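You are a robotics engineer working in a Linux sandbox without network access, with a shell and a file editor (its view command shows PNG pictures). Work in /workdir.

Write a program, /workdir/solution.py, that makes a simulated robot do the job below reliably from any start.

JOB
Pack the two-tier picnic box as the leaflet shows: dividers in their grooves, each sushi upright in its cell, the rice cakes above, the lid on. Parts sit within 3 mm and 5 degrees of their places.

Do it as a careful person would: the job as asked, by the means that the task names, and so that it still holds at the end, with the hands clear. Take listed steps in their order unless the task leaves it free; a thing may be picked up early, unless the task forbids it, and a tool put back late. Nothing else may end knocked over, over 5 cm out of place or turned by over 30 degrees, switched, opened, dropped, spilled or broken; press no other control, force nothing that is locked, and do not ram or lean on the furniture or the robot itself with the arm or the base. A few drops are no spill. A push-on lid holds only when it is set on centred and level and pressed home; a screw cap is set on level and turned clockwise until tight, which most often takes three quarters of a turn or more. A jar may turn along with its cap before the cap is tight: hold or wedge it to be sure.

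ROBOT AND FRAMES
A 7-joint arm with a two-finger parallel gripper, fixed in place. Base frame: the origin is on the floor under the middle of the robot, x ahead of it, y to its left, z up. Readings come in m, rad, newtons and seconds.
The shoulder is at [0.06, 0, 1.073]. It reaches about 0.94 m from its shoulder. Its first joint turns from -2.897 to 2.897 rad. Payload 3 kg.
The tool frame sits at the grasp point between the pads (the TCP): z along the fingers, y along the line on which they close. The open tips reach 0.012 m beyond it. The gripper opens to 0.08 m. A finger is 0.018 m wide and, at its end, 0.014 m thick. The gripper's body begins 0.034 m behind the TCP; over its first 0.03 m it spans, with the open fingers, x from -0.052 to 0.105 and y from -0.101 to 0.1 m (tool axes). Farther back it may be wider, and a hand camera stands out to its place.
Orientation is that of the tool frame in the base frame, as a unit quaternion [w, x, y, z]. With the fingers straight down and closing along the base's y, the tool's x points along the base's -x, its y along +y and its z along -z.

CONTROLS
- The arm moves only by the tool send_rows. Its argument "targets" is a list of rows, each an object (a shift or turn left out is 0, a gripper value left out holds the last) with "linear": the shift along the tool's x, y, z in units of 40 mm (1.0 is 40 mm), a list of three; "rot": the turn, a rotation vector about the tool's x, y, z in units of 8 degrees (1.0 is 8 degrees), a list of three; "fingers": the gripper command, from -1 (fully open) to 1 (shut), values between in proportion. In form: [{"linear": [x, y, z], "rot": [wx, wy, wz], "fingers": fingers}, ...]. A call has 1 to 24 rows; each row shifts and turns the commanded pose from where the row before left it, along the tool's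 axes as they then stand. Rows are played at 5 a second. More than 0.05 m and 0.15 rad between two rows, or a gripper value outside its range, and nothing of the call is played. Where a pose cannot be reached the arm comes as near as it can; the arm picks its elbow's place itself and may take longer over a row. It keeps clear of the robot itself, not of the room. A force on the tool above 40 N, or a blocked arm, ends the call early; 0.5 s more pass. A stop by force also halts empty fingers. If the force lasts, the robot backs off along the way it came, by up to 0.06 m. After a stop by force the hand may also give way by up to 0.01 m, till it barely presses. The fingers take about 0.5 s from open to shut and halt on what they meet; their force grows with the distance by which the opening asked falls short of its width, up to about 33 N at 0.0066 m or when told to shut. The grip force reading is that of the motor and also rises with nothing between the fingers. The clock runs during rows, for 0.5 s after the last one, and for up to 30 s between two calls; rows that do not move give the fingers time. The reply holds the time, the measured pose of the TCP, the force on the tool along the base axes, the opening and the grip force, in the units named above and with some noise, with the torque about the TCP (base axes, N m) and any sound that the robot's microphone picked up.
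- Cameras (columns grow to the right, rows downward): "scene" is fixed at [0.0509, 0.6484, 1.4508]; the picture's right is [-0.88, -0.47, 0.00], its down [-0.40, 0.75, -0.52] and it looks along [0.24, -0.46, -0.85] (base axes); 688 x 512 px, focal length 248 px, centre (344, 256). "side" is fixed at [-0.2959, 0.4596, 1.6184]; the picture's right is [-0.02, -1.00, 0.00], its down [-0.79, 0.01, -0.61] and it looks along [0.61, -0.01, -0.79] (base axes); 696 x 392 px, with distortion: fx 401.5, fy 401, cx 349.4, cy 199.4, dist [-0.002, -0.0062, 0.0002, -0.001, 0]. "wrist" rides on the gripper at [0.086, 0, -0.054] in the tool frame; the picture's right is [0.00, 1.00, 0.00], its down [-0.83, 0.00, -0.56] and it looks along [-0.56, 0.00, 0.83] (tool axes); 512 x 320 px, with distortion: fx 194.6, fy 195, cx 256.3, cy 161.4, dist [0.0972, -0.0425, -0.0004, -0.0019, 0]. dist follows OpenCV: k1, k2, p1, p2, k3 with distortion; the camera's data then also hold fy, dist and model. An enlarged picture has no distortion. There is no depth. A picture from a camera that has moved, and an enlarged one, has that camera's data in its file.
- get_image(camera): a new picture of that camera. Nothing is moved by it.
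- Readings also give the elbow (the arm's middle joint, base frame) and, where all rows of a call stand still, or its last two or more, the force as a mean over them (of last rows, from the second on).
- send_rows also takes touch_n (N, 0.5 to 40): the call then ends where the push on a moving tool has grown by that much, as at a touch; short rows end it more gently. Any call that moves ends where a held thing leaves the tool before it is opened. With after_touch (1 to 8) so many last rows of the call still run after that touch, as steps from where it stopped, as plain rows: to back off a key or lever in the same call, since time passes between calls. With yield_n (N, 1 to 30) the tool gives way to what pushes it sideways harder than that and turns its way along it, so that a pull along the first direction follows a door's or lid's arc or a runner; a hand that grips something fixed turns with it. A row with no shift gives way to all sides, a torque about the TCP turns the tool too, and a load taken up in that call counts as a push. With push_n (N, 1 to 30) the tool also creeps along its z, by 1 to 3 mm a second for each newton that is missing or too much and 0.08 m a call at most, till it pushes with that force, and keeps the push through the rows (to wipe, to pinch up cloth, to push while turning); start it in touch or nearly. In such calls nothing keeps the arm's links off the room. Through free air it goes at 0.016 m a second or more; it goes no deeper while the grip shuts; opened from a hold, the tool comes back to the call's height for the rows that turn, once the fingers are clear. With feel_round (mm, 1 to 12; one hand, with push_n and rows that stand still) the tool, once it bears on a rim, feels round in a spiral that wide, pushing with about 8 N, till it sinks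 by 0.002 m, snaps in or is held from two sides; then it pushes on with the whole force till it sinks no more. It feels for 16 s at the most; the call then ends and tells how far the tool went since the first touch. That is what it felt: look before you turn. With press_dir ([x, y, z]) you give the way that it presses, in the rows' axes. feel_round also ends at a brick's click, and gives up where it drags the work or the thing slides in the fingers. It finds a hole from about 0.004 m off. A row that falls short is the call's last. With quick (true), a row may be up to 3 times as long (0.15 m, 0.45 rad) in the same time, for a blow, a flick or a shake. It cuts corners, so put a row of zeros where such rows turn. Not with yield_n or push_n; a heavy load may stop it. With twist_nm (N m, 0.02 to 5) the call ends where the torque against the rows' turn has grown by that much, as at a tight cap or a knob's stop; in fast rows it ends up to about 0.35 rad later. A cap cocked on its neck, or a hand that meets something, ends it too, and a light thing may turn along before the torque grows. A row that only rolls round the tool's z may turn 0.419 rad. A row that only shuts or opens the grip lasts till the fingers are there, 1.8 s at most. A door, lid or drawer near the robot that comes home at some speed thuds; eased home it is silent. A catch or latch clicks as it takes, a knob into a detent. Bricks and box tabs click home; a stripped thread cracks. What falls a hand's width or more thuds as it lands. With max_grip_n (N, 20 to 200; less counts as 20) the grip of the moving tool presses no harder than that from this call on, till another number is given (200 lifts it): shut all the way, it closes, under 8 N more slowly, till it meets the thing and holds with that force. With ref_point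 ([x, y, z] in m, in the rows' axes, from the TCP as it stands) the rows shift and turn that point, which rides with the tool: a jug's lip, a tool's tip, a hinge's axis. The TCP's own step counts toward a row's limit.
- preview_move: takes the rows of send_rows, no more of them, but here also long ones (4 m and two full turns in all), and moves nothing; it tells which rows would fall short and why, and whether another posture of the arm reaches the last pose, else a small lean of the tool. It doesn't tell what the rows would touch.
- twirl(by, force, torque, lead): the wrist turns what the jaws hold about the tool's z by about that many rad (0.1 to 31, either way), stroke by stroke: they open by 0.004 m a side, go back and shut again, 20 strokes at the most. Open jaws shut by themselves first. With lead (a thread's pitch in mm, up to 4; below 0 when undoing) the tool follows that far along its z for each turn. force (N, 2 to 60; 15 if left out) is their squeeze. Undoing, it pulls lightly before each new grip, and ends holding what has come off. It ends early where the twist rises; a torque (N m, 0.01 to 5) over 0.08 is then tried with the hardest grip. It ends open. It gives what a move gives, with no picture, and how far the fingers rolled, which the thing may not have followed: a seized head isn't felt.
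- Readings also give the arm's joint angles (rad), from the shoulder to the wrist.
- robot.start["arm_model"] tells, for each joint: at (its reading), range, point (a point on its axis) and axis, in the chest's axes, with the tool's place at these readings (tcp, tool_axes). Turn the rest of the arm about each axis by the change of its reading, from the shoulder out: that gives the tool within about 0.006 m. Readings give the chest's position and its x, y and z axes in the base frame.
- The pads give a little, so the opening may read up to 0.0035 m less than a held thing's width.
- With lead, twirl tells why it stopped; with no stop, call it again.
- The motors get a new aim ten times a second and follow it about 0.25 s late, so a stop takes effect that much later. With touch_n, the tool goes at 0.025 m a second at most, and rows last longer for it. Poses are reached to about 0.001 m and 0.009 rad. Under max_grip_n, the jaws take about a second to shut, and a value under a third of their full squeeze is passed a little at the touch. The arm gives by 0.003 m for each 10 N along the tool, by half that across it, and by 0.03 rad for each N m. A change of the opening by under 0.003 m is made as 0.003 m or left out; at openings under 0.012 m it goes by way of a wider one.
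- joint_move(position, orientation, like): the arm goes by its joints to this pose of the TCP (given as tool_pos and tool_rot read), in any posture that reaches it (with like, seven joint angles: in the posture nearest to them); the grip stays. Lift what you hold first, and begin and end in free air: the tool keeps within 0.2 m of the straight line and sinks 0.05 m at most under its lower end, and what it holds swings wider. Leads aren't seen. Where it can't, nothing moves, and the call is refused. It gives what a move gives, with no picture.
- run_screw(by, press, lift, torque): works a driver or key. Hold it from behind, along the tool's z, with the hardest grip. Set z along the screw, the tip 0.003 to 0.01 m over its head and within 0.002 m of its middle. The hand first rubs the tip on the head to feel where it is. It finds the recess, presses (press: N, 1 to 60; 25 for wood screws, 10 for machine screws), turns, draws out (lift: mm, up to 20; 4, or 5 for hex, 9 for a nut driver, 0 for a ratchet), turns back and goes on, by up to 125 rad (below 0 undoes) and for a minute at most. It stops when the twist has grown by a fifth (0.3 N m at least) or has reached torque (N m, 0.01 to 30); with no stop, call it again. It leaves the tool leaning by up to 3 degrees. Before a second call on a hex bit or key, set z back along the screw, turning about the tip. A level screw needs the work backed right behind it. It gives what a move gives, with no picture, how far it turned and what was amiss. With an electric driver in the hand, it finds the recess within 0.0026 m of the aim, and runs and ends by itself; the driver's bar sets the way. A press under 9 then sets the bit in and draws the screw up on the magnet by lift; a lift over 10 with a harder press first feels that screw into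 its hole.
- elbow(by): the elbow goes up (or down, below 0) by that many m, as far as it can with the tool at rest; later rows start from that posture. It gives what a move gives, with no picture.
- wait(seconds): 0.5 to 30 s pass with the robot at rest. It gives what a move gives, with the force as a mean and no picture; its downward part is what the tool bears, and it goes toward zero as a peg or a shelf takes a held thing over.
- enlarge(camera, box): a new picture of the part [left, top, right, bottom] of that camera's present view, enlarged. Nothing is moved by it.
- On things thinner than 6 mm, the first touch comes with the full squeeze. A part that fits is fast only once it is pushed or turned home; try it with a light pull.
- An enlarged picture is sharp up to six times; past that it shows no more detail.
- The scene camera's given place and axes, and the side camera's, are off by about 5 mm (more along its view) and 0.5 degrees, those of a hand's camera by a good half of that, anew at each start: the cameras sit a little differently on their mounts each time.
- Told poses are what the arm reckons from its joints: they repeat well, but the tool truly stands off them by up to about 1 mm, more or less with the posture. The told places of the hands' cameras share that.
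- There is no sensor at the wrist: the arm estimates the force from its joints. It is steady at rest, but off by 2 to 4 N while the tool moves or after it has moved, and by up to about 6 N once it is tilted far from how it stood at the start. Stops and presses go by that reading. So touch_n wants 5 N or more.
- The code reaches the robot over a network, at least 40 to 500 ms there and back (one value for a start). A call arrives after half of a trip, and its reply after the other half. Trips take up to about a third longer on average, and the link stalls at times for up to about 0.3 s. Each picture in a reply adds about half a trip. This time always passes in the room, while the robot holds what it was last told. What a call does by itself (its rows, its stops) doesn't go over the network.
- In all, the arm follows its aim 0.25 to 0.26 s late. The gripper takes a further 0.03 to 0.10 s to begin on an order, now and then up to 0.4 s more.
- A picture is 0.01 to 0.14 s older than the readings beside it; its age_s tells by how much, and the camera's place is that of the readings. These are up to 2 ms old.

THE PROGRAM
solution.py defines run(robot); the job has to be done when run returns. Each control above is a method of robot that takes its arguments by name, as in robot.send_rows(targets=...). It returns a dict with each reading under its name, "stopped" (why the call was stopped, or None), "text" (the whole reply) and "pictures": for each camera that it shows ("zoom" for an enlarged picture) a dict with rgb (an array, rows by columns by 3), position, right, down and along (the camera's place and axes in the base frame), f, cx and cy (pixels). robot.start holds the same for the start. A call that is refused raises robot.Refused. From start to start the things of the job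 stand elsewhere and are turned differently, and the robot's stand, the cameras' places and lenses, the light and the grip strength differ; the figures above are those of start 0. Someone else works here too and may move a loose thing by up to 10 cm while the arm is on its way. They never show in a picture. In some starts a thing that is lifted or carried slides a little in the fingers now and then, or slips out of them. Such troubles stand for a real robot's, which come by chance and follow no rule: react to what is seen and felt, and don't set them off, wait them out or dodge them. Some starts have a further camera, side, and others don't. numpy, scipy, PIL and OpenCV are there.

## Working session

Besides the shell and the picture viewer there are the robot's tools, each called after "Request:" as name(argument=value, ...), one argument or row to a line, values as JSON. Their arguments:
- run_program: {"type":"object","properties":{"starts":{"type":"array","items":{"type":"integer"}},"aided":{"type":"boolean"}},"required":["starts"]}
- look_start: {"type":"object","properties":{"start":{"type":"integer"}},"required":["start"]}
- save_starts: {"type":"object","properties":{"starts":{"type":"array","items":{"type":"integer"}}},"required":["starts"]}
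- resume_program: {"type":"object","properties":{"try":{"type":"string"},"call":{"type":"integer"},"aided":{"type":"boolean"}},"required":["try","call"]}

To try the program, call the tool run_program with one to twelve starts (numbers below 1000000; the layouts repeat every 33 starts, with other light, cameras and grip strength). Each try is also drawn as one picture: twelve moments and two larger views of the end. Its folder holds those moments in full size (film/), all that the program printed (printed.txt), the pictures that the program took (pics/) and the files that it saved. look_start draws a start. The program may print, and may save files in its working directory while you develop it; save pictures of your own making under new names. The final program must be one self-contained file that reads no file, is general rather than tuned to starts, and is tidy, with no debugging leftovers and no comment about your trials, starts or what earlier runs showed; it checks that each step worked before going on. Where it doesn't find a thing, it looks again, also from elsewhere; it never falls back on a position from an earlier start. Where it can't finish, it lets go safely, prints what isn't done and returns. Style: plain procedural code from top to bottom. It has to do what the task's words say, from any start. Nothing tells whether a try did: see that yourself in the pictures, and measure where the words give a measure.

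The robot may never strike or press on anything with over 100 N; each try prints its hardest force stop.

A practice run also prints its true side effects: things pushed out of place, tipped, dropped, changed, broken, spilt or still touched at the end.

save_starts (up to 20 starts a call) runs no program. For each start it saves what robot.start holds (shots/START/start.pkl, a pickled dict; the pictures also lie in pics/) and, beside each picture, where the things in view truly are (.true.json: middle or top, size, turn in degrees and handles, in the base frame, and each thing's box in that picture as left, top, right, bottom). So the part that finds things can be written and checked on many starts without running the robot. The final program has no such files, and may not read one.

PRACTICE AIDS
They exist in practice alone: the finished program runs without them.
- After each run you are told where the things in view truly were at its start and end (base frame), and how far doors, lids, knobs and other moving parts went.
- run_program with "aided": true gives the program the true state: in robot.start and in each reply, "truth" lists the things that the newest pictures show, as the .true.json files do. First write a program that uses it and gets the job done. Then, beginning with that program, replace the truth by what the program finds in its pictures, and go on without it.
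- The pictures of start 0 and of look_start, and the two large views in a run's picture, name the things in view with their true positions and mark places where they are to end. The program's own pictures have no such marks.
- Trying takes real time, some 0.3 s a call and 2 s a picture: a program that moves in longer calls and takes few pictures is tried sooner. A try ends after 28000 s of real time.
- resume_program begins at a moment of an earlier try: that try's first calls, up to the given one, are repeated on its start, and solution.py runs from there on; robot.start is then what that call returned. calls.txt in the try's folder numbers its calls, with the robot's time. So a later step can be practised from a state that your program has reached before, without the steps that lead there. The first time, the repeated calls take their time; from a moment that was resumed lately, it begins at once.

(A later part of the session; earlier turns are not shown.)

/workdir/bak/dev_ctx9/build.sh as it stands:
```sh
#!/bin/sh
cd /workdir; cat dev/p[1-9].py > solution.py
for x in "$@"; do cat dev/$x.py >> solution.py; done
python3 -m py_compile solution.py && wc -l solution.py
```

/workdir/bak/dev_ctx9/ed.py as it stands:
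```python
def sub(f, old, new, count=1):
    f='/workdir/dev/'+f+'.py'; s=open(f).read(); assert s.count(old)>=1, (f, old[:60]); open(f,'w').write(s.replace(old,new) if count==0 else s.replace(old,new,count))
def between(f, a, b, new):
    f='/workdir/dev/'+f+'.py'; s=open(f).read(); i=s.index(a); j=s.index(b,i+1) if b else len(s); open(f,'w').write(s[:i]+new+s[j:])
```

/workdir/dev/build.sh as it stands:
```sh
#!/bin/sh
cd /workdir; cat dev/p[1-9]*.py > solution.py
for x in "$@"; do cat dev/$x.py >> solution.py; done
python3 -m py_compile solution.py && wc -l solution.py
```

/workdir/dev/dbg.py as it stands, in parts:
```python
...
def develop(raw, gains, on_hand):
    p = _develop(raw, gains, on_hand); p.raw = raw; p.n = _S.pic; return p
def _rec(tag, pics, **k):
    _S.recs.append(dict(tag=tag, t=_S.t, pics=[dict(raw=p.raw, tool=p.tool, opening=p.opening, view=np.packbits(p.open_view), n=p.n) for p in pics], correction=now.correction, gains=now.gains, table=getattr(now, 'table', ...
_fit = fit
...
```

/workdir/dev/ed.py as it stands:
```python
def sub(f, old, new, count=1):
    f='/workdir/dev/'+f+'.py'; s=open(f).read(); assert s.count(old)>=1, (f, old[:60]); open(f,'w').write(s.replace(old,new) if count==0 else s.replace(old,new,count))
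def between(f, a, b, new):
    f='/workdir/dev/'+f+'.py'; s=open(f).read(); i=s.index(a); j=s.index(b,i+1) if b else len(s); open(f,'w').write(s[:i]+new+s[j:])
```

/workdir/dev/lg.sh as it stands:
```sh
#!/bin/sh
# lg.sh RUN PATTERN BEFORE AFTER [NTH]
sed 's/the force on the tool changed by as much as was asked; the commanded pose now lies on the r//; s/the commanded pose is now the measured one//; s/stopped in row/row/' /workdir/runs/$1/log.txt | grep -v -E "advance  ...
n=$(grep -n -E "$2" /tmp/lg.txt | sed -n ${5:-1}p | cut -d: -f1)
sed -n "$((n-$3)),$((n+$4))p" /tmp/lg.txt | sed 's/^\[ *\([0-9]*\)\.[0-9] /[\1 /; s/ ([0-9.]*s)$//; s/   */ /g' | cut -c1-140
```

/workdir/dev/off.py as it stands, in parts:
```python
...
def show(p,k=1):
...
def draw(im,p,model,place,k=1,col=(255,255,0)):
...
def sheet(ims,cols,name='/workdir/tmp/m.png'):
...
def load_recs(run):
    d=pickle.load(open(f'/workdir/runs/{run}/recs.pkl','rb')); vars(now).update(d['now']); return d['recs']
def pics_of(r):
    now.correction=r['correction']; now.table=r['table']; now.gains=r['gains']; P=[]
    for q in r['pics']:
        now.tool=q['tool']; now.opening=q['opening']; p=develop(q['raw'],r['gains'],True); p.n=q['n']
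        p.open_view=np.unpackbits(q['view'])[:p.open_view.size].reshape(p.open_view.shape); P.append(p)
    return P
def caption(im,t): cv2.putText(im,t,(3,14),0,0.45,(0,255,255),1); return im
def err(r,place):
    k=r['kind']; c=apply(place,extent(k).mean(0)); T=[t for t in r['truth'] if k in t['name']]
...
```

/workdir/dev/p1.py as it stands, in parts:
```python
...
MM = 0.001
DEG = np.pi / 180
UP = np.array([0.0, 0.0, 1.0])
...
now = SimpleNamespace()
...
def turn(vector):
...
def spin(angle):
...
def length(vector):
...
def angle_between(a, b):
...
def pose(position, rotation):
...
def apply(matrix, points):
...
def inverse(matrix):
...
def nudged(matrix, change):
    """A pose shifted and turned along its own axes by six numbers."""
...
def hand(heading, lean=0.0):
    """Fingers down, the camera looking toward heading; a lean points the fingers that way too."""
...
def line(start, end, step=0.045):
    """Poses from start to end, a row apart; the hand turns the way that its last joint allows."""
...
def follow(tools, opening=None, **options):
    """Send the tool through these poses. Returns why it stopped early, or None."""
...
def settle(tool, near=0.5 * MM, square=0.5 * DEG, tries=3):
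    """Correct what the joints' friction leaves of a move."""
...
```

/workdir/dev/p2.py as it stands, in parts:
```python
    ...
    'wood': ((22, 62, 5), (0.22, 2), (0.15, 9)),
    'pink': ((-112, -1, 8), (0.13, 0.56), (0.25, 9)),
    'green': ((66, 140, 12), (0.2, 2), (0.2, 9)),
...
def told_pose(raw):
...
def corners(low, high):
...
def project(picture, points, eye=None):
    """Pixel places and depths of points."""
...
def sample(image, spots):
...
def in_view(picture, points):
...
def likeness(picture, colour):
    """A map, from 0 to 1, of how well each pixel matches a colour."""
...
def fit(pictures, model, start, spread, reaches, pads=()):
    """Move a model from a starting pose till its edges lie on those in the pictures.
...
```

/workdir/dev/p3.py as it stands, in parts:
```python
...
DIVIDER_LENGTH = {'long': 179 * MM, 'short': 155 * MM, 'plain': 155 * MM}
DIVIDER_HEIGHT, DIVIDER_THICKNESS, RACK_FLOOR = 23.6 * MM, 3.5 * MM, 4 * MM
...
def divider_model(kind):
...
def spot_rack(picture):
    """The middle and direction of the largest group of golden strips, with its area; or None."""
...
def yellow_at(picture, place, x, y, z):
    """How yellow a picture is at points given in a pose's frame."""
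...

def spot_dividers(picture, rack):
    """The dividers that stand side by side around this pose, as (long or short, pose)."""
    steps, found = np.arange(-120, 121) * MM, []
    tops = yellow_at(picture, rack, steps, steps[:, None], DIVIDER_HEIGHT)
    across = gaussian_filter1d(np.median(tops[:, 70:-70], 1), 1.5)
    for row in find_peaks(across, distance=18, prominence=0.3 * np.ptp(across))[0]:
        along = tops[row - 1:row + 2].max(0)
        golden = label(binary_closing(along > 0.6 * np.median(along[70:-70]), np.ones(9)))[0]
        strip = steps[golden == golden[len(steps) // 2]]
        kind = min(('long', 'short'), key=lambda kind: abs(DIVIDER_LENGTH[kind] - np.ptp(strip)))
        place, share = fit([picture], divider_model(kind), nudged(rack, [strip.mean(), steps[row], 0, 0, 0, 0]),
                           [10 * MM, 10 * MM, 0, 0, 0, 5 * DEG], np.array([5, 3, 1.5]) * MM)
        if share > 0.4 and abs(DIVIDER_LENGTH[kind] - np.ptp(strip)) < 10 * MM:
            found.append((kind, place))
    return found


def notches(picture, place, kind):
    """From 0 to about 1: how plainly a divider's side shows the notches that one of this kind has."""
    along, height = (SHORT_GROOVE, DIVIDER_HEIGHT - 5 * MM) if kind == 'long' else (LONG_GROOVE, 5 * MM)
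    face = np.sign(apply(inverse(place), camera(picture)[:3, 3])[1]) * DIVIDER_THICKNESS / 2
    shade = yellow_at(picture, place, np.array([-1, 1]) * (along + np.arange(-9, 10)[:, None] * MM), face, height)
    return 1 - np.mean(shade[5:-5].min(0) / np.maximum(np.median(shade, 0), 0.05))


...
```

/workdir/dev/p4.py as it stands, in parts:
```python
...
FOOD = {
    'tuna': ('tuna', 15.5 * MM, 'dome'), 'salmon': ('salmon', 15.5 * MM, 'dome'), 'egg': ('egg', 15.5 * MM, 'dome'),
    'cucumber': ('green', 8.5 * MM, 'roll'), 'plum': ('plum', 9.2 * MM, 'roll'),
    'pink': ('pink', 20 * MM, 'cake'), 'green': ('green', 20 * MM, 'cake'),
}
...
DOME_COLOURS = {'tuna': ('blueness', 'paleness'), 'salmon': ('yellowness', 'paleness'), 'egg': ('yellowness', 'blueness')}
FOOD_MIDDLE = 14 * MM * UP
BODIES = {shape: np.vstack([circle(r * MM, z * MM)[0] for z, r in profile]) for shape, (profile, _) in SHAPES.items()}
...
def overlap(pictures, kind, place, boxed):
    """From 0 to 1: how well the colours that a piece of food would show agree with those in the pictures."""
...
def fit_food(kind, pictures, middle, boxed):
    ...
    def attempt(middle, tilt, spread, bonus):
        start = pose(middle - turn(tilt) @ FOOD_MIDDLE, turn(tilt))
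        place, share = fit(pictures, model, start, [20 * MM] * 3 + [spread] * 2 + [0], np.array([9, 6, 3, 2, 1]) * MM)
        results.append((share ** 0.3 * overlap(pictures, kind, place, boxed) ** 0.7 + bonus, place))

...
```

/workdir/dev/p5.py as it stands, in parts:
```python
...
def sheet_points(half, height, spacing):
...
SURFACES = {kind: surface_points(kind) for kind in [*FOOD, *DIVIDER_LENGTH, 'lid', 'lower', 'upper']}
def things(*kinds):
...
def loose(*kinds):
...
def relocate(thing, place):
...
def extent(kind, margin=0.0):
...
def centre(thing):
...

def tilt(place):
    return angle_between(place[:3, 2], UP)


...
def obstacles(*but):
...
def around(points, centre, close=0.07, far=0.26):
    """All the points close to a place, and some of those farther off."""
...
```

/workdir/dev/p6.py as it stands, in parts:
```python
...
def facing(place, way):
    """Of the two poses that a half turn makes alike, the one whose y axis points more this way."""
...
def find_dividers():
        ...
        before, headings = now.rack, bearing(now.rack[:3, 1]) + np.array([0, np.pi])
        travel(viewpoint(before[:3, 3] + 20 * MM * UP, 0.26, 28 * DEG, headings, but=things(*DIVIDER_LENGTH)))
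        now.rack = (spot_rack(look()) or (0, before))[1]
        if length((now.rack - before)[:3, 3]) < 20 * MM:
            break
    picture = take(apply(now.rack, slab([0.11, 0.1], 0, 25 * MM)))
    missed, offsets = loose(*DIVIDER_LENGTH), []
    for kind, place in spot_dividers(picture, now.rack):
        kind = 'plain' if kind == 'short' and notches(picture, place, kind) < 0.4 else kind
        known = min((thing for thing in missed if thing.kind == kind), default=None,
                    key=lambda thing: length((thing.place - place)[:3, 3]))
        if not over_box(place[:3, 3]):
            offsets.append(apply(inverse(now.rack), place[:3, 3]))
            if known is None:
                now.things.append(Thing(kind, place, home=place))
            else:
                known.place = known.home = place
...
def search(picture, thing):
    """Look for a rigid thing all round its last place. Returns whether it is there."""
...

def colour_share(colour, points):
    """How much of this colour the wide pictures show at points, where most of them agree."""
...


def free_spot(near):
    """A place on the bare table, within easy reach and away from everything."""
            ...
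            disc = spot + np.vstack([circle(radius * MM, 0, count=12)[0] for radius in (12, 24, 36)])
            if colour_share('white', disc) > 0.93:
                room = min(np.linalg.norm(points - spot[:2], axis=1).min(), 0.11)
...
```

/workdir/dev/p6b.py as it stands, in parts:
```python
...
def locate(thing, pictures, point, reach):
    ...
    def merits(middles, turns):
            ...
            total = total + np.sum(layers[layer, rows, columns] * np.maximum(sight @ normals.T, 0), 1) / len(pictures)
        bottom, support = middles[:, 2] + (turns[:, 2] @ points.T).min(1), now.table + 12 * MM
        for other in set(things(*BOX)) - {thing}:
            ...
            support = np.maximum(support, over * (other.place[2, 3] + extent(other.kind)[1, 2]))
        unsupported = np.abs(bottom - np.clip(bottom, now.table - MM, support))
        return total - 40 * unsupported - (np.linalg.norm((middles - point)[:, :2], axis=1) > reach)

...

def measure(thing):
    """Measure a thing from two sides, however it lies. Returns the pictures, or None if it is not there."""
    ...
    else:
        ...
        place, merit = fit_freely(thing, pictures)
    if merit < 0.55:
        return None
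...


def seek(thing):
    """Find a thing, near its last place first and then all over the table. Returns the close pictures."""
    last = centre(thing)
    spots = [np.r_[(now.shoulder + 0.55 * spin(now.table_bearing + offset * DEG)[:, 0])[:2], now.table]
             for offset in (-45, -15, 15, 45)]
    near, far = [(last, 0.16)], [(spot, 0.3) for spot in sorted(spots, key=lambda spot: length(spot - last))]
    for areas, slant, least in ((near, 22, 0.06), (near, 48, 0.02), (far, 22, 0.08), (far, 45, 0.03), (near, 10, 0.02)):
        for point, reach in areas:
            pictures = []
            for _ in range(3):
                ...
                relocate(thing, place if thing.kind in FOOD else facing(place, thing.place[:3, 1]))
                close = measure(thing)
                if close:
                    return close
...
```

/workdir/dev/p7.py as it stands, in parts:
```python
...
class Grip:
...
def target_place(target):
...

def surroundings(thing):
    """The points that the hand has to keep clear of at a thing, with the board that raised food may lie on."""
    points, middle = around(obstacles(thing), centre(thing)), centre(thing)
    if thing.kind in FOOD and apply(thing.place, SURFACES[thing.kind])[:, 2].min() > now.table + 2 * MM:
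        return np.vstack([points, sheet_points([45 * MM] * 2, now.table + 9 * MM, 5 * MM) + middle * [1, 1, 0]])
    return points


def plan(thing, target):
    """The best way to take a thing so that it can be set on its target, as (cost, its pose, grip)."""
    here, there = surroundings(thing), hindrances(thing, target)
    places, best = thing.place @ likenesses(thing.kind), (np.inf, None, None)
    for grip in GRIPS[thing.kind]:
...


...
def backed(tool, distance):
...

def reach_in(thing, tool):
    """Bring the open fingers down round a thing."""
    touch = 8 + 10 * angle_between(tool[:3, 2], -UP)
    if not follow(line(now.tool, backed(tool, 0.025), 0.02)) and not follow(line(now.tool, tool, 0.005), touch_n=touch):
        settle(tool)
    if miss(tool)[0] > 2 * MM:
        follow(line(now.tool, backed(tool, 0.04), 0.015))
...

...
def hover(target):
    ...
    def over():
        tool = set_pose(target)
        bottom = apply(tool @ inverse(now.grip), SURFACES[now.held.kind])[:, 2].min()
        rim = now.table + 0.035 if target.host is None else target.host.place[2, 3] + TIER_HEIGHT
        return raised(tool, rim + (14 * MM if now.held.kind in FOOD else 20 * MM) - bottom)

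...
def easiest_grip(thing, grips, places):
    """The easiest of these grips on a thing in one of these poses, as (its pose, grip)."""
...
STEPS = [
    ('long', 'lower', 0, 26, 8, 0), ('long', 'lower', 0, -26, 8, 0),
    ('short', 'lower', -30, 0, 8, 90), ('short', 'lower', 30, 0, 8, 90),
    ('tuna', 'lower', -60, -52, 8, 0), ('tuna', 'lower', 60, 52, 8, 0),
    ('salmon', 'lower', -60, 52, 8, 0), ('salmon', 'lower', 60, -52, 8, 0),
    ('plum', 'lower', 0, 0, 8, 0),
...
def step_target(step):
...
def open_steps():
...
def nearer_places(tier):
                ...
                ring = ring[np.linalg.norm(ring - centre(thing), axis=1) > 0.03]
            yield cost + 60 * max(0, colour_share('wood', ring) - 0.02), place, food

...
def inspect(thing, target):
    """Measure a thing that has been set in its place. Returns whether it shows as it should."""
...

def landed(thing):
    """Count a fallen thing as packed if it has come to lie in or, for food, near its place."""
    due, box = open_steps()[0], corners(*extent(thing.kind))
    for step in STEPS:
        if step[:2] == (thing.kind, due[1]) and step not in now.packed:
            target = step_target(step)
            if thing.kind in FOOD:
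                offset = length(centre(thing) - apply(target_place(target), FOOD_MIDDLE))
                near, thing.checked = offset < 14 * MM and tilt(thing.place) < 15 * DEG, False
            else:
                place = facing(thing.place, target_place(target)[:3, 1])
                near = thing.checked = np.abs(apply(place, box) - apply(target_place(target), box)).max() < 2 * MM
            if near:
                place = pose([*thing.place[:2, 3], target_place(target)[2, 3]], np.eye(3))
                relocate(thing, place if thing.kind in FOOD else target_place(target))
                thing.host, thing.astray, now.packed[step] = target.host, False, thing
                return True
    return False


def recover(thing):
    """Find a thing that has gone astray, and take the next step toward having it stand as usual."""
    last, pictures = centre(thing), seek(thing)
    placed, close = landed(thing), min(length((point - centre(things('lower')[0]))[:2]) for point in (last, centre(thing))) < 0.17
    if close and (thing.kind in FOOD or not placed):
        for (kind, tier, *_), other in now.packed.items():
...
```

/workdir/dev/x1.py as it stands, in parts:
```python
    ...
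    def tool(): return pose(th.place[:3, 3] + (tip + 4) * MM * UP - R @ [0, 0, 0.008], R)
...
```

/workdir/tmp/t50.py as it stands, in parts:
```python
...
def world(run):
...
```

```bash
cd /workdir && cat > tmp/e2.py <<'E'
import sys; sys.path.insert(0,'dev')
from ed import *
sub('p2',"""    'pink': ((-112""","""    'board': ((28, 45, 5), (0.22, 0.57), (0.15, 9)),
    'pink': ((-112""")
between('p6','def colour_share','def free_spot','''def colour_at(colour, points):
    """How much of this colour most of the wide pictures show at each of these points."""
    seen = [np.where(in_view(view, points), sample(likeness(view, colour), project(view, points)[0]), np.nan)
            for view in now.views]
    return np.ma.median(np.ma.masked_invalid(seen), axis=0).filled(0)


''')
sub('p6',"colour_share('white', disc) > 0.93","colour_at('white', disc).mean() > 0.93")
sub('p7',"colour_share('wood', ring) - 0.02","colour_at('wood', ring).mean() - 0.02")
between('p7','def surroundings','def plan(','''def surroundings(thing):
    """The points that the hand has to keep clear of at a thing, with the boards beneath or beside it."""
    points = around(obstacles(thing), centre(thing))
    if thing.kind not in FOOD and not thing.astray:
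        return points
    boards = sheet_points([56 * MM] * 2, now.table + 9.5 * MM, 4 * MM) + centre(thing) * [1, 1, 0]
    if thing.kind not in FOOD or bottom(thing.kind, thing.place) < now.table + 4 * MM:
        boards = boards[colour_at('board', boards) > 0.5]
    return np.vstack([points, boards])


''')
sub('p5','''def tilt(place):''','''def bottom(kind, place):
    return apply(place, SURFACES[kind])[:, 2].min()


def tilt(place):''')
sub('p7','''        bottom = apply(tool @ inverse(now.grip), SURFACES[now.held.kind])[:, 2].min()
''','''        foot = bottom(now.held.kind, tool @ inverse(now.grip))
''')
sub('p7','''20 * MM) - bottom)''','''20 * MM) - foot)''')
sub('p6b','''        bottom, support = middles''','''        foot, support = middles''')
sub('p6b','''np.abs(bottom - np.clip(bottom, now.table - MM, support))''','''np.abs(foot - np.clip(foot, now.table - MM, support))''')
sub('p6b','''def measure(thing):''','''def could_lie(thing, place):
    """Whether a thing would rest on something in this pose, and not be mere print on the leaflet."""
    middle, points = apply(place, extent(thing.kind).mean(0)), obstacles(thing)[len(now.leaflet):]
    beneath = points[np.linalg.norm((points - middle)[:, :2], axis=1) < np.ptp(extent(thing.kind)[:, 0]) / 2 + 12 * MM]
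    return (-12 * MM < bottom(thing.kind, place) - now.table < beneath[:, 2].max(initial=now.table) - now.table + 20 * MM
            and np.linalg.norm(now.leaflet - middle, axis=1).min(initial=1) > 14 * MM)


def measure(thing):''')
sub('p6b','if merit < 0.55:','if merit < 0.55 or not could_lie(thing, place):')
between('p6b','    last = centre(thing)\n    spots','        for point, reach in areas','''    last = centre(thing)
    spots = [np.r_[(now.shoulder + 0.55 * spin(now.table_bearing + offset * DEG)[:, 0])[:2], now.table]
             for offset in (-45, -15, 15, 45)]
    near, far = [(last, 0.16)], [(spot, 0.3) for spot in sorted(spots, key=lambda spot: length(spot - last))]
    way = [] if thing.home is None else [(0.3 * last + 0.7 * thing.home[:3, 3], 0.2)]
    for areas, slant, least in ((near + way, 22, 0.06), (near + way, 48, 0.02), (far, 22, 0.08), (far, 45, 0.03)):
''')
sub('p6b','''                close = measure(thing)
''','''                close = could_lie(thing, place) and measure(thing)
''')
sub('p4','''        results.append((share ** 0.3 * overlap(pictures, kind, place, boxed) ** 0.7 + bonus, place))''',
'''        merit = share ** 0.3 * overlap(pictures, kind, place, boxed) ** 0.7
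        results.append((merit * (1 if boxed else min(1, share / 0.55)) + bonus, place))''')
between('p7','def landed','def recover','''def landed(thing):
    """Count a fallen thing as packed if it has come to lie in or, for food, near its place."""
    due, box, seen = open_steps()[0], corners(*extent(thing.kind)), thing.place
    for step in STEPS:
        if step[:2] == (thing.kind, due[1]) and step not in now.packed:
            target = step_target(step)
            goal = target_place(target)
            if thing.kind in FOOD:
                near = length(centre(thing) - apply(goal, FOOD_MIDDLE)) < 18 * MM and tilt(seen) < 50 * DEG
                if near:
                    thing.place = pose([*centre(thing)[:2], goal[2, 3]], np.eye(3))
                    near = (tilt(seen) < 15 * DEG or thing.kind in DOME_COLOURS) and inspect(thing, target)
                    thing.place = thing.place if near else seen
            else:
                near = np.abs(apply(facing(seen, goal[:3, 1]), box) - apply(goal, box)).max() < 2 * MM
                if near:
                    relocate(thing, goal)
            if near:
                thing.host, thing.astray, thing.checked = target.host, False, thing.kind not in FOOD
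                now.packed[step] = thing
                return True
    return False


''')
E
python3 tmp/e2.py && dev/build.sh && grep -n "notches ->" runs/041_start85/log.txt runs/039_start85/log.txt | head; grep -n "find_dividers ->" runs/041_start85/log.txt | head -3;  cat > tmp/t67.py <<'E'
import sys,glob,os,re,json; sys.path.insert(0,'dev')
from off import *
from PIL import Image
def raw_of(f):
    raw=json.load(open(f[:-3]+'json')); raw['rgb']=np.array(Image.open(f).convert('RGB')); return raw
out=[]
for f in sorted(glob.glob('runs/0[34][0-9]_start*/recs.pkl')):
    run=f.split('/')[1]
    if int(run[:3])<33: continue
    try: R=load_recs(run)
    except Exception as e: continue
    L=open(f'runs/{run}/log.txt').read(); m=re.search(r'p(\d+)\]\s+find_dividers ->',L)
    if not m or not R: continue
    files=[f for f in sorted(glob.glob(f'runs/{run}/pics/*.png')) if not os.path.basename(f).startswith('000')]
    n=int(m[1]); r=R[-1]
    out.append(dict(run=run,wide=raw_of(files[n-2]),zoom=raw_of(files[n-1]),gains=r['gains'],correction=r['correction'],table=r['table'],mount=now.mount))
pickle.dump(out,open('tmp/racks.pkl','wb')); print(len(out))
E
python3 tmp/t67.py
```

```text
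2348 solution.py
runs/041_start85/log.txt:3:[  64.7 c29 p15]    notches -> 0.98 (0.0s)
runs/041_start85/log.txt:4:[  64.7 c29 p15]    notches -> 1.03 (0.0s)
runs/041_start85/log.txt:492:[ 266.4 c127 p40]    notches -> 0.03 (0.0s)
runs/041_start85/log.txt:493:[ 266.4 c127 p40]    notches -> 0.07 (0.0s)
runs/041_start85/log.txt:494:[ 266.4 c127 p40]    notches -> 0.04 (0.0s)
runs/041_start85/log.txt:495:[ 266.4 c127 p40]    notches -> 0.02 (0.0s)
runs/041_start85/log.txt:496:[ 266.4 c127 p40]    notches -> 0.01 (0.0s)
runs/041_start85/log.txt:497:[ 266.4 c127 p40]    notches -> 0.04 (0.0s)
runs/039_start85/log.txt:3:[  64.5 c29 p15]    notches -> 1.01 (0.0s)
runs/039_start85/log.txt:4:[  64.5 c29 p15]    notches -> 1.07 (0.0s)
5:[  64.7 c29 p15]   find_dividers -> ['long', 'long', 'short', 'short', 'long'] (0.4s)
38
```

```bash
cd /workdir && cat > tmp/t68.py <<'E'
import sys,glob,os,re,json; sys.path.insert(0,'dev')
from off import *
def rack_pics():
    for d in pickle.load(open('tmp/racks.pkl','rb')):
        now.correction,now.table,now.gains,now.opening=d['correction'],d['table'],d['gains'],0.08; P=[]
        for k in ('wide','zoom'):
            now.tool=told_pose(d[k])@inverse(d['mount']); P.append(develop(d[k],now.gains,True))
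        r=spot_rack(P[0])
        if r: yield d['run'],r[1],P[1]
if __name__=='__main__':
  for run,rack,p in rack_pics():
    F=spot_dividers(p,rack)
    print(run[:3],run[9:],' | '.join(f"{k[0]} {apply(inverse(rack),pl[:3,3])[0]*1e3:3.0f} {notches(p,pl,'long'):.1f} {notches(p,pl,'short'):.1f}" for k,pl in F))
    if run=='041_start85':
        im=show(p,2)
        for k,pl in F: draw(im,p,divider_model(k),pl,2)
        sheet([im],1)
E
python3 tmp/t68.py
```

```text
033 34 l  -0 0.8 0.0 | l  -0 0.6 0.0 | s  -0 0.0 1.0 | s  -0 0.0 1.0 | s  -0 0.0 0.0
034 34 l  -0 0.8 0.0 | l  -0 0.6 0.0 | s  -0 0.0 1.0 | s  -0 0.0 1.0 | s  -0 0.0 0.0
035 34 l  -0 0.8 0.0 | l  -1 0.6 0.0 | s  -1 0.0 1.0 | s  -1 0.0 1.0 | s  -1 0.0 0.1
036 34 l  -0 0.8 0.0 | l  -0 0.5 0.0 | s  -0 0.0 1.0 | s   0 0.0 1.0 | s   0 0.0 0.0
036 4 l   0 0.8 0.0 | l  -0 0.6 0.0 | s  -0 0.0 1.0 | s  -0 0.0 1.1 | s  -0 0.0 0.0
037 34 l  -0 0.8 0.0 | l  -0 0.6 0.0 | s  -0 0.0 1.0 | s  -0 0.0 1.0 | s  -0 0.0 0.0
037 4 l  -0 0.7 0.0 | l  -0 0.6 0.1 | s  -0 0.0 1.0 | s  -1 0.0 1.1 | s  -1 0.0 0.0
038 1 l  -0 0.8 0.0 | l   0 0.6 0.0 | s   0 0.0 1.0 | s   0 0.0 1.0 | s   0 0.0 0.0
038 13 l   1 0.7 0.1 | l   0 0.5 0.0 | s  -0 0.0 1.0 | s  -0 0.0 1.0 | s  -0 0.0 0.0
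038 4 l   0 0.8 0.1 | l  -0 0.6 0.1 | s  -0 0.0 1.0 | s  -0 0.0 1.1 | s  -0 0.0 0.0
038 45 l   1 0.8 0.0 | l   0 0.6 0.0 | s   0 0.0 1.0 | s   0 0.0 1.0 | s   0 0.0 0.0
038 9 l   0 0.7 0.0 | l   0 0.6 0.0 | s   0 0.0 0.9 | s   0 0.0 1.0 | s   0 0.0 0.0
039 66 l  -0 0.8 0.0 | l  -0 0.6 0.0 | s  -0 0.0 1.1 | s  -1 0.0 1.1 | s  -1 0.0 0.0
039 69 l   0 0.8 0.0 | l  -0 0.6 0.0 | s  -0 0.0 1.0 | s  -0 0.0 1.0 | s  -0 0.0 0.0
039 71 l  -0 0.8 0.0 | l  -0 0.6 0.1 | s  -0 0.0 1.0 | s  -0 0.1 1.0 | s  -0 0.0 0.0
039 73 l   0 0.8 0.0 | l  -0 0.6 0.0 | s  -0 0.0 1.0 | s  -0 0.0 1.0 | s  -0 0.0 0.0
039 76 l  -0 0.7 0.0 | l  -0 0.6 0.0 | s  -0 0.0 1.0 | s  -0 0.0 1.0 | s  -0 0.0 0.0
039 77 l   0 0.7 0.0 | l   0 0.6 0.0 | s  -0 0.0 1.0 | s  -0 0.0 1.0 | s  -1 0.0 0.0
039 78 l  -0 0.8 0.0 | l  -0 0.7 0.0 | s  -0 0.0 1.0 | s  -0 0.0 1.0 | s  -0 0.0 0.0
039 80 l  -0 0.8 0.0 | l  -0 0.6 0.0 | s  -0 0.0 1.0 | s  -0 0.1 1.1 | s  -0 0.0 0.0
039 81 l  -2 0.8 0.0 | l  -0 0.7 0.0 | s  -0 0.0 1.0 | s  -0 0.0 1.1 | s   0 0.0 0.0
039 83 l  -1 0.8 0.1 | l  -1 0.6 0.0 | s  -1 0.0 1.0 | s  -1 0.0 1.0 | s  -1 0.0 0.0
039 84 l  -0 0.7 0.0 | l  -0 0.5 0.0 | s  -1 0.0 1.0 | s  -1 0.0 1.0 | s  -1 0.0 0.0
039 85 l  -0 0.8 0.0 | l  -0 0.6 0.0 | s  -1 0.0 1.0 | s  -1 0.0 1.1
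041 66 l   0 0.7 0.0 | l   0 0.5 0.0 | s  -0 0.0 1.1 | s  -0 0.0 1.1 | s  -0 0.0 0.0
041 67 l  -0 0.8 0.0 | l  -0 0.6 0.0 | s  -0 0.0 1.0 | s  -0 0.0 1.0 | s  -0 0.0 0.0
041 70 l  -0 0.8 0.0 | l   0 0.6 0.0 | s  -0 0.0 1.0 | s  -0 0.0 1.1 | s  -0 0.0 0.0
041 74 l   0 0.8 0.0 | l   0 0.6 0.0 | s  -0 0.0 1.0 | s  -0 0.0 1.0 | s  -0 0.0 0.0
041 75 l   0 0.7 0.0 | l  -0 0.6 0.0 | s  -0 0.0 1.0 | s  -0 0.0 1.0 | s  -1 0.0 0.0
041 77 l   0 0.7 0.0 | l   0 0.6 0.0 | s  -0 0.0 1.0 | s  -0 0.0 1.0 | s  -0 0.0 0.0
041 81 l  -1 0.8 0.0 | l   0 0.7 0.0 | s   0 0.0 1.0 | s   0 0.0 1.1 | s   0 0.0 0.0
041 82 l   0 0.8 0.0 | l   0 0.6 0.0 | s   0 0.0 1.0 | s  -0 0.0 1.0 | s  -0 0.0 0.0
041 84 l  -0 0.7 0.0 | l  -0 0.6 0.0 | s  -0 0.0 0.9 | s  -0 0.0 1.0 | s  -1 0.0 0.0
041 85 l   0 0.8 0.0 | l  -0 0.6 0.0 | s  -0 0.0 1.0 | s  -0 0.0 1.0 | l  12 0.0 0.1
042 67 l   0 0.8 0.0 | l   0 0.6 0.0 | s   0 0.0 1.0 | s   0 0.0 1.0 | s   0 0.0 0.0
042 72 l  -1 0.8 0.0 | l  -1 0.6 0.0 | s  -1 0.0 1.0 | s  -1 0.0 1.0 | s  -1 0.0 0.0
042 81 l  -1 0.9 0.0 | l  -0 0.6 0.0 | s  -0 0.0 1.0 | s  -0 0.0 1.1 | s   0 0.0 0.0
042 84 l   0 0.7 0.0 | l   0 0.6 0.0 | s  -0 0.0 1.0 | s  -0 0.0 1.0 | s  -0 0.0 0.0
```

View /workdir/tmp/m.png

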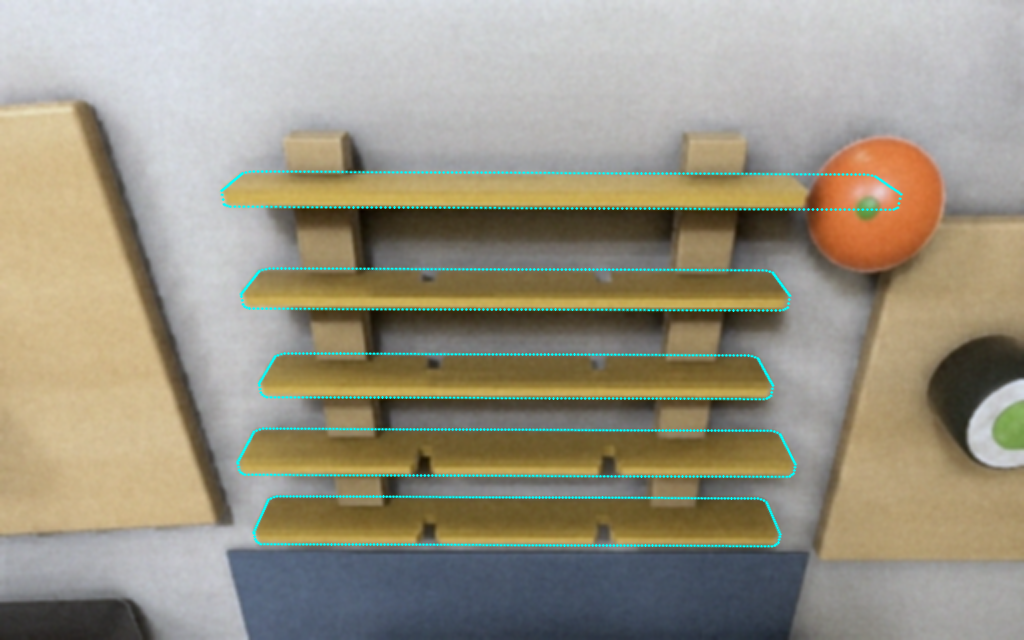

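```bash
cd /workdir && cat > tmp/e3.py <<'E'
import sys; sys.path.insert(0,'dev')
from ed import *
between('p3','def spot_dividers','def notches','''def spot_dividers(picture, rack):
    """The dividers that stand side by side around this pose, as (kind, pose); their notches tell them apart."""
    steps, found = np.arange(-120, 121) * MM, []
    tops = yellow_at(picture, rack, steps, steps[:, None], DIVIDER_HEIGHT)
    across = gaussian_filter1d(np.median(tops[:, 70:-70], 1), 1.5)
    for row in find_peaks(across, distance=18, prominence=0.3 * np.ptp(across))[0]:
        along = tops[row - 1:row + 2].max(0)
        golden = label(binary_closing(along > 0.6 * np.median(along[70:-70]), np.ones(9)))[0]
        strip, options = steps[golden == golden[len(steps) // 2]], []
        for (kind, size), end in product(DIVIDER_LENGTH.items(), (0, -1)):
            start = nudged(rack, [strip[end] + (0.5 + end) * size, steps[row], 0, 0, 0, 0])
            place, share = fit([picture], divider_model(kind), start, [10 * MM, 10 * MM, 0, 0, 0, 5 * DEG],
                               np.array([5, 3, 1.5]) * MM)
            if share > 0.4 and np.ptp(strip) > size - 10 * MM:
                marks = 0.3 if kind == 'plain' else notches(picture, place, kind)
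                options.append((marks + share / 2 - 5 * abs(apply(inverse(rack), place[:3, 3])[0]), kind, place))
        if options:
            found.append(max(options, key=lambda option: option[0])[1:])
    return found


''')
sub('p6','''        kind = 'plain' if kind == 'short' and notches(picture, place, kind) < 0.4 else kind
''','')
E
python3 tmp/e3.py; python3 tmp/t68.py | awk '{s=""; for(i=3;i<=NF;i+=5) s=s $i $(i+1) " "; print s}' | sed 's/-0/0/g' | sort | uniq -c
```

```text
      2 l-1 l-1 s-1 s-1 p-1 
      2 l-1 l0 s0 s0 p0 
      1 l-2 l0 s0 s0 p0 
      1 l0 l-1 s-1 s-1 p-1 
      2 l0 l0 s-1 s-1 p-1 
      2 l0 l0 s0 s-1 p-1 
      3 l0 l0 s0 s0 p-1 
     23 l0 l0 s0 s0 p0 
      2 l1 l0 s0 s0 p0 
```

```bash
cd /workdir && python3 - <<'E'
import sys; sys.path.insert(0,'dev')
from ed import *
sub('p3','if share > 0.4 and np.ptp(strip)','if share > 0.55 and np.ptp(strip)')
sub('dbg',"dict(raw=p.raw, tool=p.tool","dict(tool=p.tool")
sub('dbg',"p.raw = raw; p.n","p.n")
sub('off',"""    d=pickle.load(open(f'/workdir/runs/{run}/recs.pkl','rb')); vars(now).update(d['now']); return d['recs']
""","""    d=pickle.load(open(f'/workdir/runs/{run}/recs.pkl','rb')); vars(now).update(d['now'])
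    files=sorted((f for f in _g.glob(f'/workdir/runs/{run}/pics/*.png') if not f.split('/')[-1].startswith('000')),key=lambda f:int(f.split('/')[-1].split('_')[0]))
    for r in d['recs']:
        for q in r['pics']: q['file']=files[q['n']-1] if q['n']<=len(files) else None
    return d['recs']
def raw_of(f):
    import json; from PIL import Image
    raw=json.load(open(f[:-3]+'json')); raw['rgb']=np.array(Image.open(f).convert('RGB')); return raw
""")
sub('off',"develop(q['raw'],","develop(q.get('raw') or raw_of(q['file']),")
E
python3 tmp/t68.py | awk '{s=""; for(i=3;i<=NF;i+=5) s=s $i; print s}' | sort | uniq -c; cat dev/inj.py dev/x15.py; ls dev; dev/lg.sh 041_start72 "does not go into" 25 6
```

```text
     38 llssp

# ---- fault injection (practice only): let go of the load somewhere on its way
_INJ = SimpleNamespace(rng=None, rate={}, armed=None, left=99, after=None, count=0)
_follow, _pick = follow, pick
def pick(thing, place, grip, pictures):
    _INJ.rng = _INJ.rng or np.random.default_rng(int(abs(now.shoulder[2] + now.table_bearing) * 1e6) + _SEED)
    _INJ.armed = None; _pick(thing, place, grip, pictures)
    group = 'food' if thing.kind in FOOD else 'div' if thing.kind in DIVIDER_LENGTH else thing.kind
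    if _INJ.left and _INJ.rng.random() < _INJ.rate.get(group, 0) and not getattr(thing, 'was_dropped', 0):
        _INJ.armed = _INJ.rng.uniform(*_SPAN)
def follow(tools, opening=None, **options):
    if now.held is None or _INJ.armed is None or len(tools) < 5 or options: return _follow(tools, opening, **options)
    k = max(1, int(_INJ.armed * len(tools))); _INJ.armed = None; _INJ.left -= 1; _INJ.count += 1; was = now.opening; now.held.was_dropped = 1
    rows, last = [], now.tool
    for t in tools[:k + 3][:24]:
        c = inverse(last) @ t; s, w = c[:3, 3], turn_vector(c[:3, :3]); f = min(1, 0.049 / max(length(s), 1e-9), 0.148 / max(length(w), 1e-9))
        rows.append({'linear': (f * s / 0.04).tolist(), 'rot': (f * w / (8 * DEG)).tolist()}); last = t
    rows[min(k, len(rows) - 1)]['fingers'] = finger_command(was + 12 * MM)
    keep(now.robot.send_rows(targets=rows)); set_opening(was if now.held.kind in FOOD else 0)
    _log('EXP INJECT', now.held.kind, k, len(tools), _ps(carried()))
    return 'injected'
_SEED, _SPAN = 0, (0.1, 1.0)
_INJ.rate = {'food': 0.45, 'div': 0.0, 'lid': 1.0, 'upper': 0.7}
_pick2 = pick
def pick(thing, *a):
    global _SPAN
    _SPAN = (0.05, 0.5) if thing.kind in FOOD and thing.kind not in ('pink', 'green') else (0.2, 1.0)
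    return _pick2(thing, *a)
ba.py
build.sh
cap.py
cap2.py
common.py
dbg.py
e1.py
e2.py
e3.py
ed.py
inj.py
lastpics.py
lg.sh
lib0.py
meas.py
mont.py
off.py
p1.py
p2.py
p3.py
p4.py
p5.py
p6.py
p6b.py
p7.py
sm.py
vr.py
x1.py
x10.py
x11.py
x12.py
x13.py
x14.py
x15.py
x16.py
x17.py
x2.py
x3.py
x4.py
x5.py
x6.py
x7.py
x8.py
x9.py
[682 c470 p123] locate -> salmon 0.23 [382.5 597.8 763.8] y-32.5 t85.4 ERR[ 9.7 -6.2 8.9] tilt97
[690 c474 p125] fit_food -> salmon 0.90 [374.3 602. 758.7] y-48.7 t96.4 ERR[-0.2 0.3 1.1] tilt97
[690 c474 p125] seek -> salmon t96 table z15
[690 c474 p125] landed -> False
[690 c474 p125] restage 
[690 c474 p125] easiest_grip -> 0.4 hold 33.6 lean 80 at [ 7.9 0. 15.4] world lean 16 at [386.4 612.8 764.8]
[717 c498 p125] close_softly -> 31.0 1.2
[719 c500 p126] fit check_grip salmon share 0.88 d[0.8 0. 1.2] r[-0. -3.7 -0. ] ERR[-1.3 0.9 1.4] tilt99
[719 c500 p126] pick -> opening 31.0 squeeze 1.4
[719 c500 p126] put_away 
[731 c504 p127] fit check_grip salmon share 0.94 d[ 1. -0.1 1. ] r[-0. -4.2 0. ] ERR[-0.9 -0.3 1. ] tilt28
[738 c510 p128] fit check_grip salmon share 0.95 d[ 1. -0.1 1. ] r[-0. -4.2 0. ] ERR[-0.9 -0.5 -0. ] tilt27
[739 c512 p129] fit check_grip salmon share 0.95 d[ 1. -0. 1.1] r[-0. -4.3 -0. ] ERR[-1.2 0. 0.8] tilt28
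[742 c513 p129] STOP send_rows 12 {'touch_n': 8} row 12: F [ 0.7 4.4 -0.7]
[744 c515 p130] fit check_grip salmon share 0.95 d[ 1. -0. 1.1] r[-0. -4.3 0. ] ERR[-1. 0.3 0.4] tilt28
[745 c517 p131] fit check_grip salmon share 0.95 d[ 1. -0.1 1. ] r[-0. -4.3 -0. ] ERR[-0.8 -0.9 0.1] tilt28
[748 c518 p131] STOP send_rows 12 {'touch_n': 8} row 12: F [-0.3 4.8 2. ]
[750 c520 p132] fit check_grip salmon share 0.95 d[ 1. -0.1 1.1] r[-0. -4.3 -0. ] ERR[-0.6 0.2 0.6] tilt28
[751 c522 p133] fit check_grip salmon share 0.94 d[ 1. -0. 1.1] r[-0. -4.3 -0. ] ERR[-0.7 -0. 0.2] tilt28
[754 c523 p133] STOP send_rows 12 {'touch_n': 8} row 12: F [ 0.5 4.6 -0.5]
[756 c525 p134] fit check_grip salmon share 0.95 d[ 1.1 -0. 1.1] r[-0. -4.3 -0. ] ERR[-0.4 0. 1. ] tilt28
[757 c527 p135] fit check_grip salmon share 0.94 d[ 1. -0.1 1.1] r[-0. -4.3 0. ] ERR[-1. -0.5 0.5] tilt28
[764 c533 p136] fit check_grip salmon share 0.97 d[ 1. -0.1 1. ] r[-0. -4.2 -0. ] ERR[-0.4 -0.1 0.4] tilt27
[765 c535 p137] fit check_grip salmon share 0.95 d[ 1. -0.1 1. ] r[-0. -4.3 -0. ] ERR[-0.8 -0.4 0.1] tilt28
[772 c541 p138] fit check_grip salmon share 0.95 d[ 1. -0.1 1.1] r[-0. -4.2 -0. ] ERR[-0.6 -0.2 0.6] tilt27
[772 c541 p138] set_down TROUBLE the salmon piece does not go into its place
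[772 c541 p138] put_away TROUBLE the salmon piece does not go into its place
[772 c541 p138] put_away 
[775 c543 p139] fit check_grip salmon share 0.97 d[ 0.7 -0. 0.6] r[-0. -4.1 -0. ] ERR[-0.9 -0.3 -0.1] tilt28
[780 c547 p139] let_go salmon rel lower [ 262.3 -404.9 4. ] y111.0 t26.4 F[-0.1 7. 9.4] open 31.0 sq 1.3
[785 c550 p139] pack ==================== ('tuna', 'lower', -60, -52, 8, 0)
[795 c553 p140] fit refit lower share 1.00 d[0.1 0.2 0. ] r[ 0. -0. -0.1] ERR[-1.3 0. -0.1] tilt0 dyaw0.2
```

```bash
cd /workdir && grep -n "def set_down" -A 28 dev/p7.py; cat dev/x16.py | head -60
```

```text
316:def set_down(target):
317-    """Carry the held thing to its target and let it go there."""
318-    thing, kind = now.held, now.held.kind
319-    for attempt, aside in enumerate(np.array([0, 0] if kind in BOX else [0, 0, 1, -1, 2, -2]) * MM):
320-        hover(target)
321-        tool = nudged(set_pose(target), [0, aside * (kind not in FOOD), 0, 0, 0, 0])
322-        above = within_reach(raised(tool, now.tool[2, 3] - tool[2, 3] - 5 * MM))
323-        if kind in FOOD:
324-            stopped = follow(line(now.tool, above, 0.01) + line(above, tool, 0.005), touch_n=8) or settle(tool, 0.3 * MM)
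325-            seated = miss(tool)[0] < 2 * MM
326-        else:
327-            settle(above)
328-            stopped = (follow(line(now.tool, raised(tool, 6 * MM), 0.003), touch_n=10)
329-                       or follow(line(now.tool, raised(tool, -8 * MM), 0.0015), touch_n=10))
330-            slack = 2.5 * MM if kind in BOX else 5 * MM if target.host is None else 8 * MM
331-            if kind in TIERS and (attempt or target.host is None):
332-                slack = 13 * MM  # the camera cannot tell how far a tier has slid down in the fingers
333-            seated = stopped and now.tool[2, 3] - tool[2, 3] < slack
334-        if seated:
335-            let_go()
336-            offset = inverse(target_place(target)) @ thing.place
337-            relocate(thing, target_place(target) if kind not in FOOD else raised(thing.place, -offset[2, 3]))
338-            thing.host, thing.astray = target.host, False
339-            return
340-        rise(above[2, 3] + 5 * MM - now.tool[2, 3])
341-        check_grip()
342-        if kind in DIVIDER_LENGTH and target.host is not None:
343-            square_up()
344-    raise Trouble(f'the {kind} piece does not go into its place')

def _exp(robot):
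    begin(robot); rng = np.random.default_rng(0); out = []
    def go(a, **k):
        t = _S.t; keep(robot.send_rows(targets=[{'fingers': finger_command(a * MM)}], **k)); out.append((a, now.opening * 1e3, now.squeeze, _S.t - t))
    for a in np.arange(29, 35.1, 0.25): go(48); go(a)
    for a in np.arange(29, 35.1, 0.25): go(80); go(a)
    for a in np.arange(29, 35.1, 0.25): go(a + 5); go(a)
    for a in np.arange(40, 44.1, 0.25): go(58); go(a)
    for d in (0.5, 1, 1.4, 1.6, 2, 2.5, 3, 3.5): go(48); go(36); go(36 - d)
    _pickle.dump(out, open('free.pkl', 'wb'))
_run = _exp
```

```bash
cd /workdir && python3 - <<'E'
import sys; sys.path.insert(0,'dev')
from ed import *
sub('p7','''def reach_in(thing, tool):
    """Bring the open fingers down round a thing."""
    touch = 8 + 10 * angle_between(tool[:3, 2], -UP)
    if not follow(line(now.tool, backed(tool, 0.025), 0.02)) and not follow(line(now.tool, tool, 0.005), touch_n=touch):
        settle(tool)
''','''def light_touch(tool):
    """The least push that the arm can tell from its own error, which grows as the hand leans."""
    return 8 + 10 * angle_between(tool[:3, 2], -UP)


def reach_in(thing, tool):
    """Bring the open fingers down round a thing."""
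    if not (follow(line(now.tool, backed(tool, 0.025), 0.02))
            or follow(line(now.tool, tool, 0.005), touch_n=light_touch(tool))):
        settle(tool)
''')
sub('p7','''            stopped = follow(line(now.tool, above, 0.01) + line(above, tool, 0.005), touch_n=8) or settle(tool, 0.3 * MM)
''','''            if not follow(line(now.tool, above, 0.01) + line(above, tool, 0.005), touch_n=light_touch(tool)):
                settle(tool, 0.3 * MM)
''')
E
cat > tmp/t70.py <<'E'
import sys; sys.path.insert(0,'tmp')
from t50 import *
import off
def grips(thing,loss,rolls,leans=(0, 15, -15, 30, 45)):
    back = inverse(thing.place)
    body, middle = apply(thing.place, BODIES[FOOD[thing.kind][2]]) - centre(thing), centre(thing)
    for heading, lean, roll in product(range(0, 360, 10), leans, rolls):
        rotation = hand(heading * DEG, lean * DEG) @ turn([roll * DEG, 0, 0])
        local = body @ rotation
        for aside, depth in product({0, 6 * np.sign(lean)}, (8, 11, 14, 16, 18, 20)):
            points = local + np.array([aside, 0, depth]) * MM
            points = points[(np.abs(points[:, 0]) < 8.5 * MM) & (points[:, 2] < 10.5 * MM)]
            if len(points) < 4 or np.ptp(points[:, 1]) < np.ptp(local[:, 1]) - loss * MM:
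                continue
            left, right = (points[side * points[:, 1] > (side * points[:, 1]).max() - 0.8 * MM] for side in (1, -1))
            width, skew = np.ptp(points[:, 1]), angle_between(left.mean(0) - right.mean(0), np.array([0, 1, 0]))
            if skew < 17 * DEG:
                offset = np.array([aside * MM, (left[:, 1].max() + right[:, 1].min()) / -2, depth * MM])
                cost = 2 + 0.8 * (np.ptp(local[:, 1]) - width) / MM + 0.12 * depth + 6 * skew
                g=Grip(cost, back @ pose(middle - rotation @ offset, rotation), width + 6 * MM, width + 1.2 * MM, width + 4 * MM)
                g.info=(heading,lean,roll,depth,round((np.ptp(local[:, 1]) - width) / MM,1)); yield g
def scene(rng,run):
    world(run); now.views=[]; off.colour_at=lambda c,p: np.zeros(len(p))
    n=rng.integers(4,13); 
    for st in STEPS[:n]:
        th=loose(st[0])[0]; tg=step_target(st); th.place=target_place(tg); th.host=tg.host
    st=STEPS[n]; th=loose(st[0])[0]; tier=things('lower')[0]
    t=rng.choice([68,127,160] if FOOD[th.kind][2]=='dome' else [90,90,180]); R=spin(rng.uniform(0,6.3))@turn([t*DEG,0,0])
    B=BODIES[FOOD[th.kind][2]]@R.T; half=np.array([28.2,24.3])*MM
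    lo,hi=-half-B[:,:2].min(0),half-B[:,:2].max(0); xy=np.clip(rng.uniform(lo-4*MM,hi+4*MM),lo,hi)
    th.place=tier.place@pose([*(np.array(st[2:4])*MM+xy),8*MM-B[:,2].min()],R); th.astray=True
    return th,st,t
if __name__=='__main__':
  rng=np.random.default_rng(0)
  for i in range(20):
    th,st,t=scene(rng,['042_start81','042_start72','041_start77','041_start70'][i%4]); s=f'{th.kind[:3]} {st[2:4]} t{t} {apply(inverse(things("lower")[0].place),centre(th))[:2]*1e3-st[2:4]}'.replace('.','')[:44]
    for loss,rolls in ((2.2,(0,10,-10)),(4.6,(0,10,-10,20,-20,30,-30))):
        t0=time.time(); p,g=easiest_grip(th,grips(th,loss,rolls),th.place[None]); s+=f' | {g and g.info} {time.time()-t0:.0f}s'
    print(s,flush=True)
E
timeout 560 python3 tmp/t70.py
```

```text
egg (0, 52) t127 [-109368  -76359] | None 1s | (70, 0, -10, 18, np.float64(4.5)) 4s
tun (60, 52) t160 [33407 47077] | None 1s | None 4s
cuc (-60, 0) t90 [ 73267 -5432 ] | (110, 0, 0, 20, np.float64(0.8)) 1s | (110, 0, 0, 20, np.float64(0.8)) 1s
sal (60, -52) t160 [ 68721 -74498] | None 1s | None 4s
tun (-60, -52) t160 [-59562 -12363] | None 1s | None 4s
sal (60, -52) t68 [61237 23091] | None 1s | None 3s
sal (-60, 52) t127 [117689  79813] | None 1s | None 3s
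sal (60, -52) t160 [ 53087 -24983] | None 1s | None 4s
egg (0, 52) t68 [-01977 -45049] | None 1s | None 3s
sal (60, -52) t127 [ 99138 -41203] | None 1s | None 3s
cuc (60, 0) t90 [ 24058 -23978] | None 1s | (110, 0, 0, 20, np.float64(4.4)) 2s
cuc (60, 0) t90 [-59638  18552] | (70, 0, 0, 20, np.float64(0.6)) 1s | (70, 0, 0, 20, np.float64(0.6)) 1s
tun (-60, -52) t68 [ 81967 -64641] | None 1s | None 4s
egg (0, 52) t160 [-52622 -74574] | None 1s | (350, 15, -10, 20, np.float64(4.0)) 3s
egg (0, 52) t127 [-93903 -73468] | None 1s | (30, 15, -10, 18, np.float64(4.4)) 3s
cuc (-60, 0) t90 [-100657   13071] | None 1s | None 2s
egg (0, -52) t68 [-104646   75354] | (20, 0, -10, 16, np.float64(1.1)) 1s | (20, 0, -10, 16, np.float64(1.1)) 3s
tun (-60, -52) t127 [46624 61042] | None 1s | None 2s
sal (60, -52) t127 [-00713 -26979] | None 1s | None 4s
egg (0, -52) t127 [11223  -18388] | None 1s | (30, 0, 10, 18, np.float64(3.4)) 4s
```

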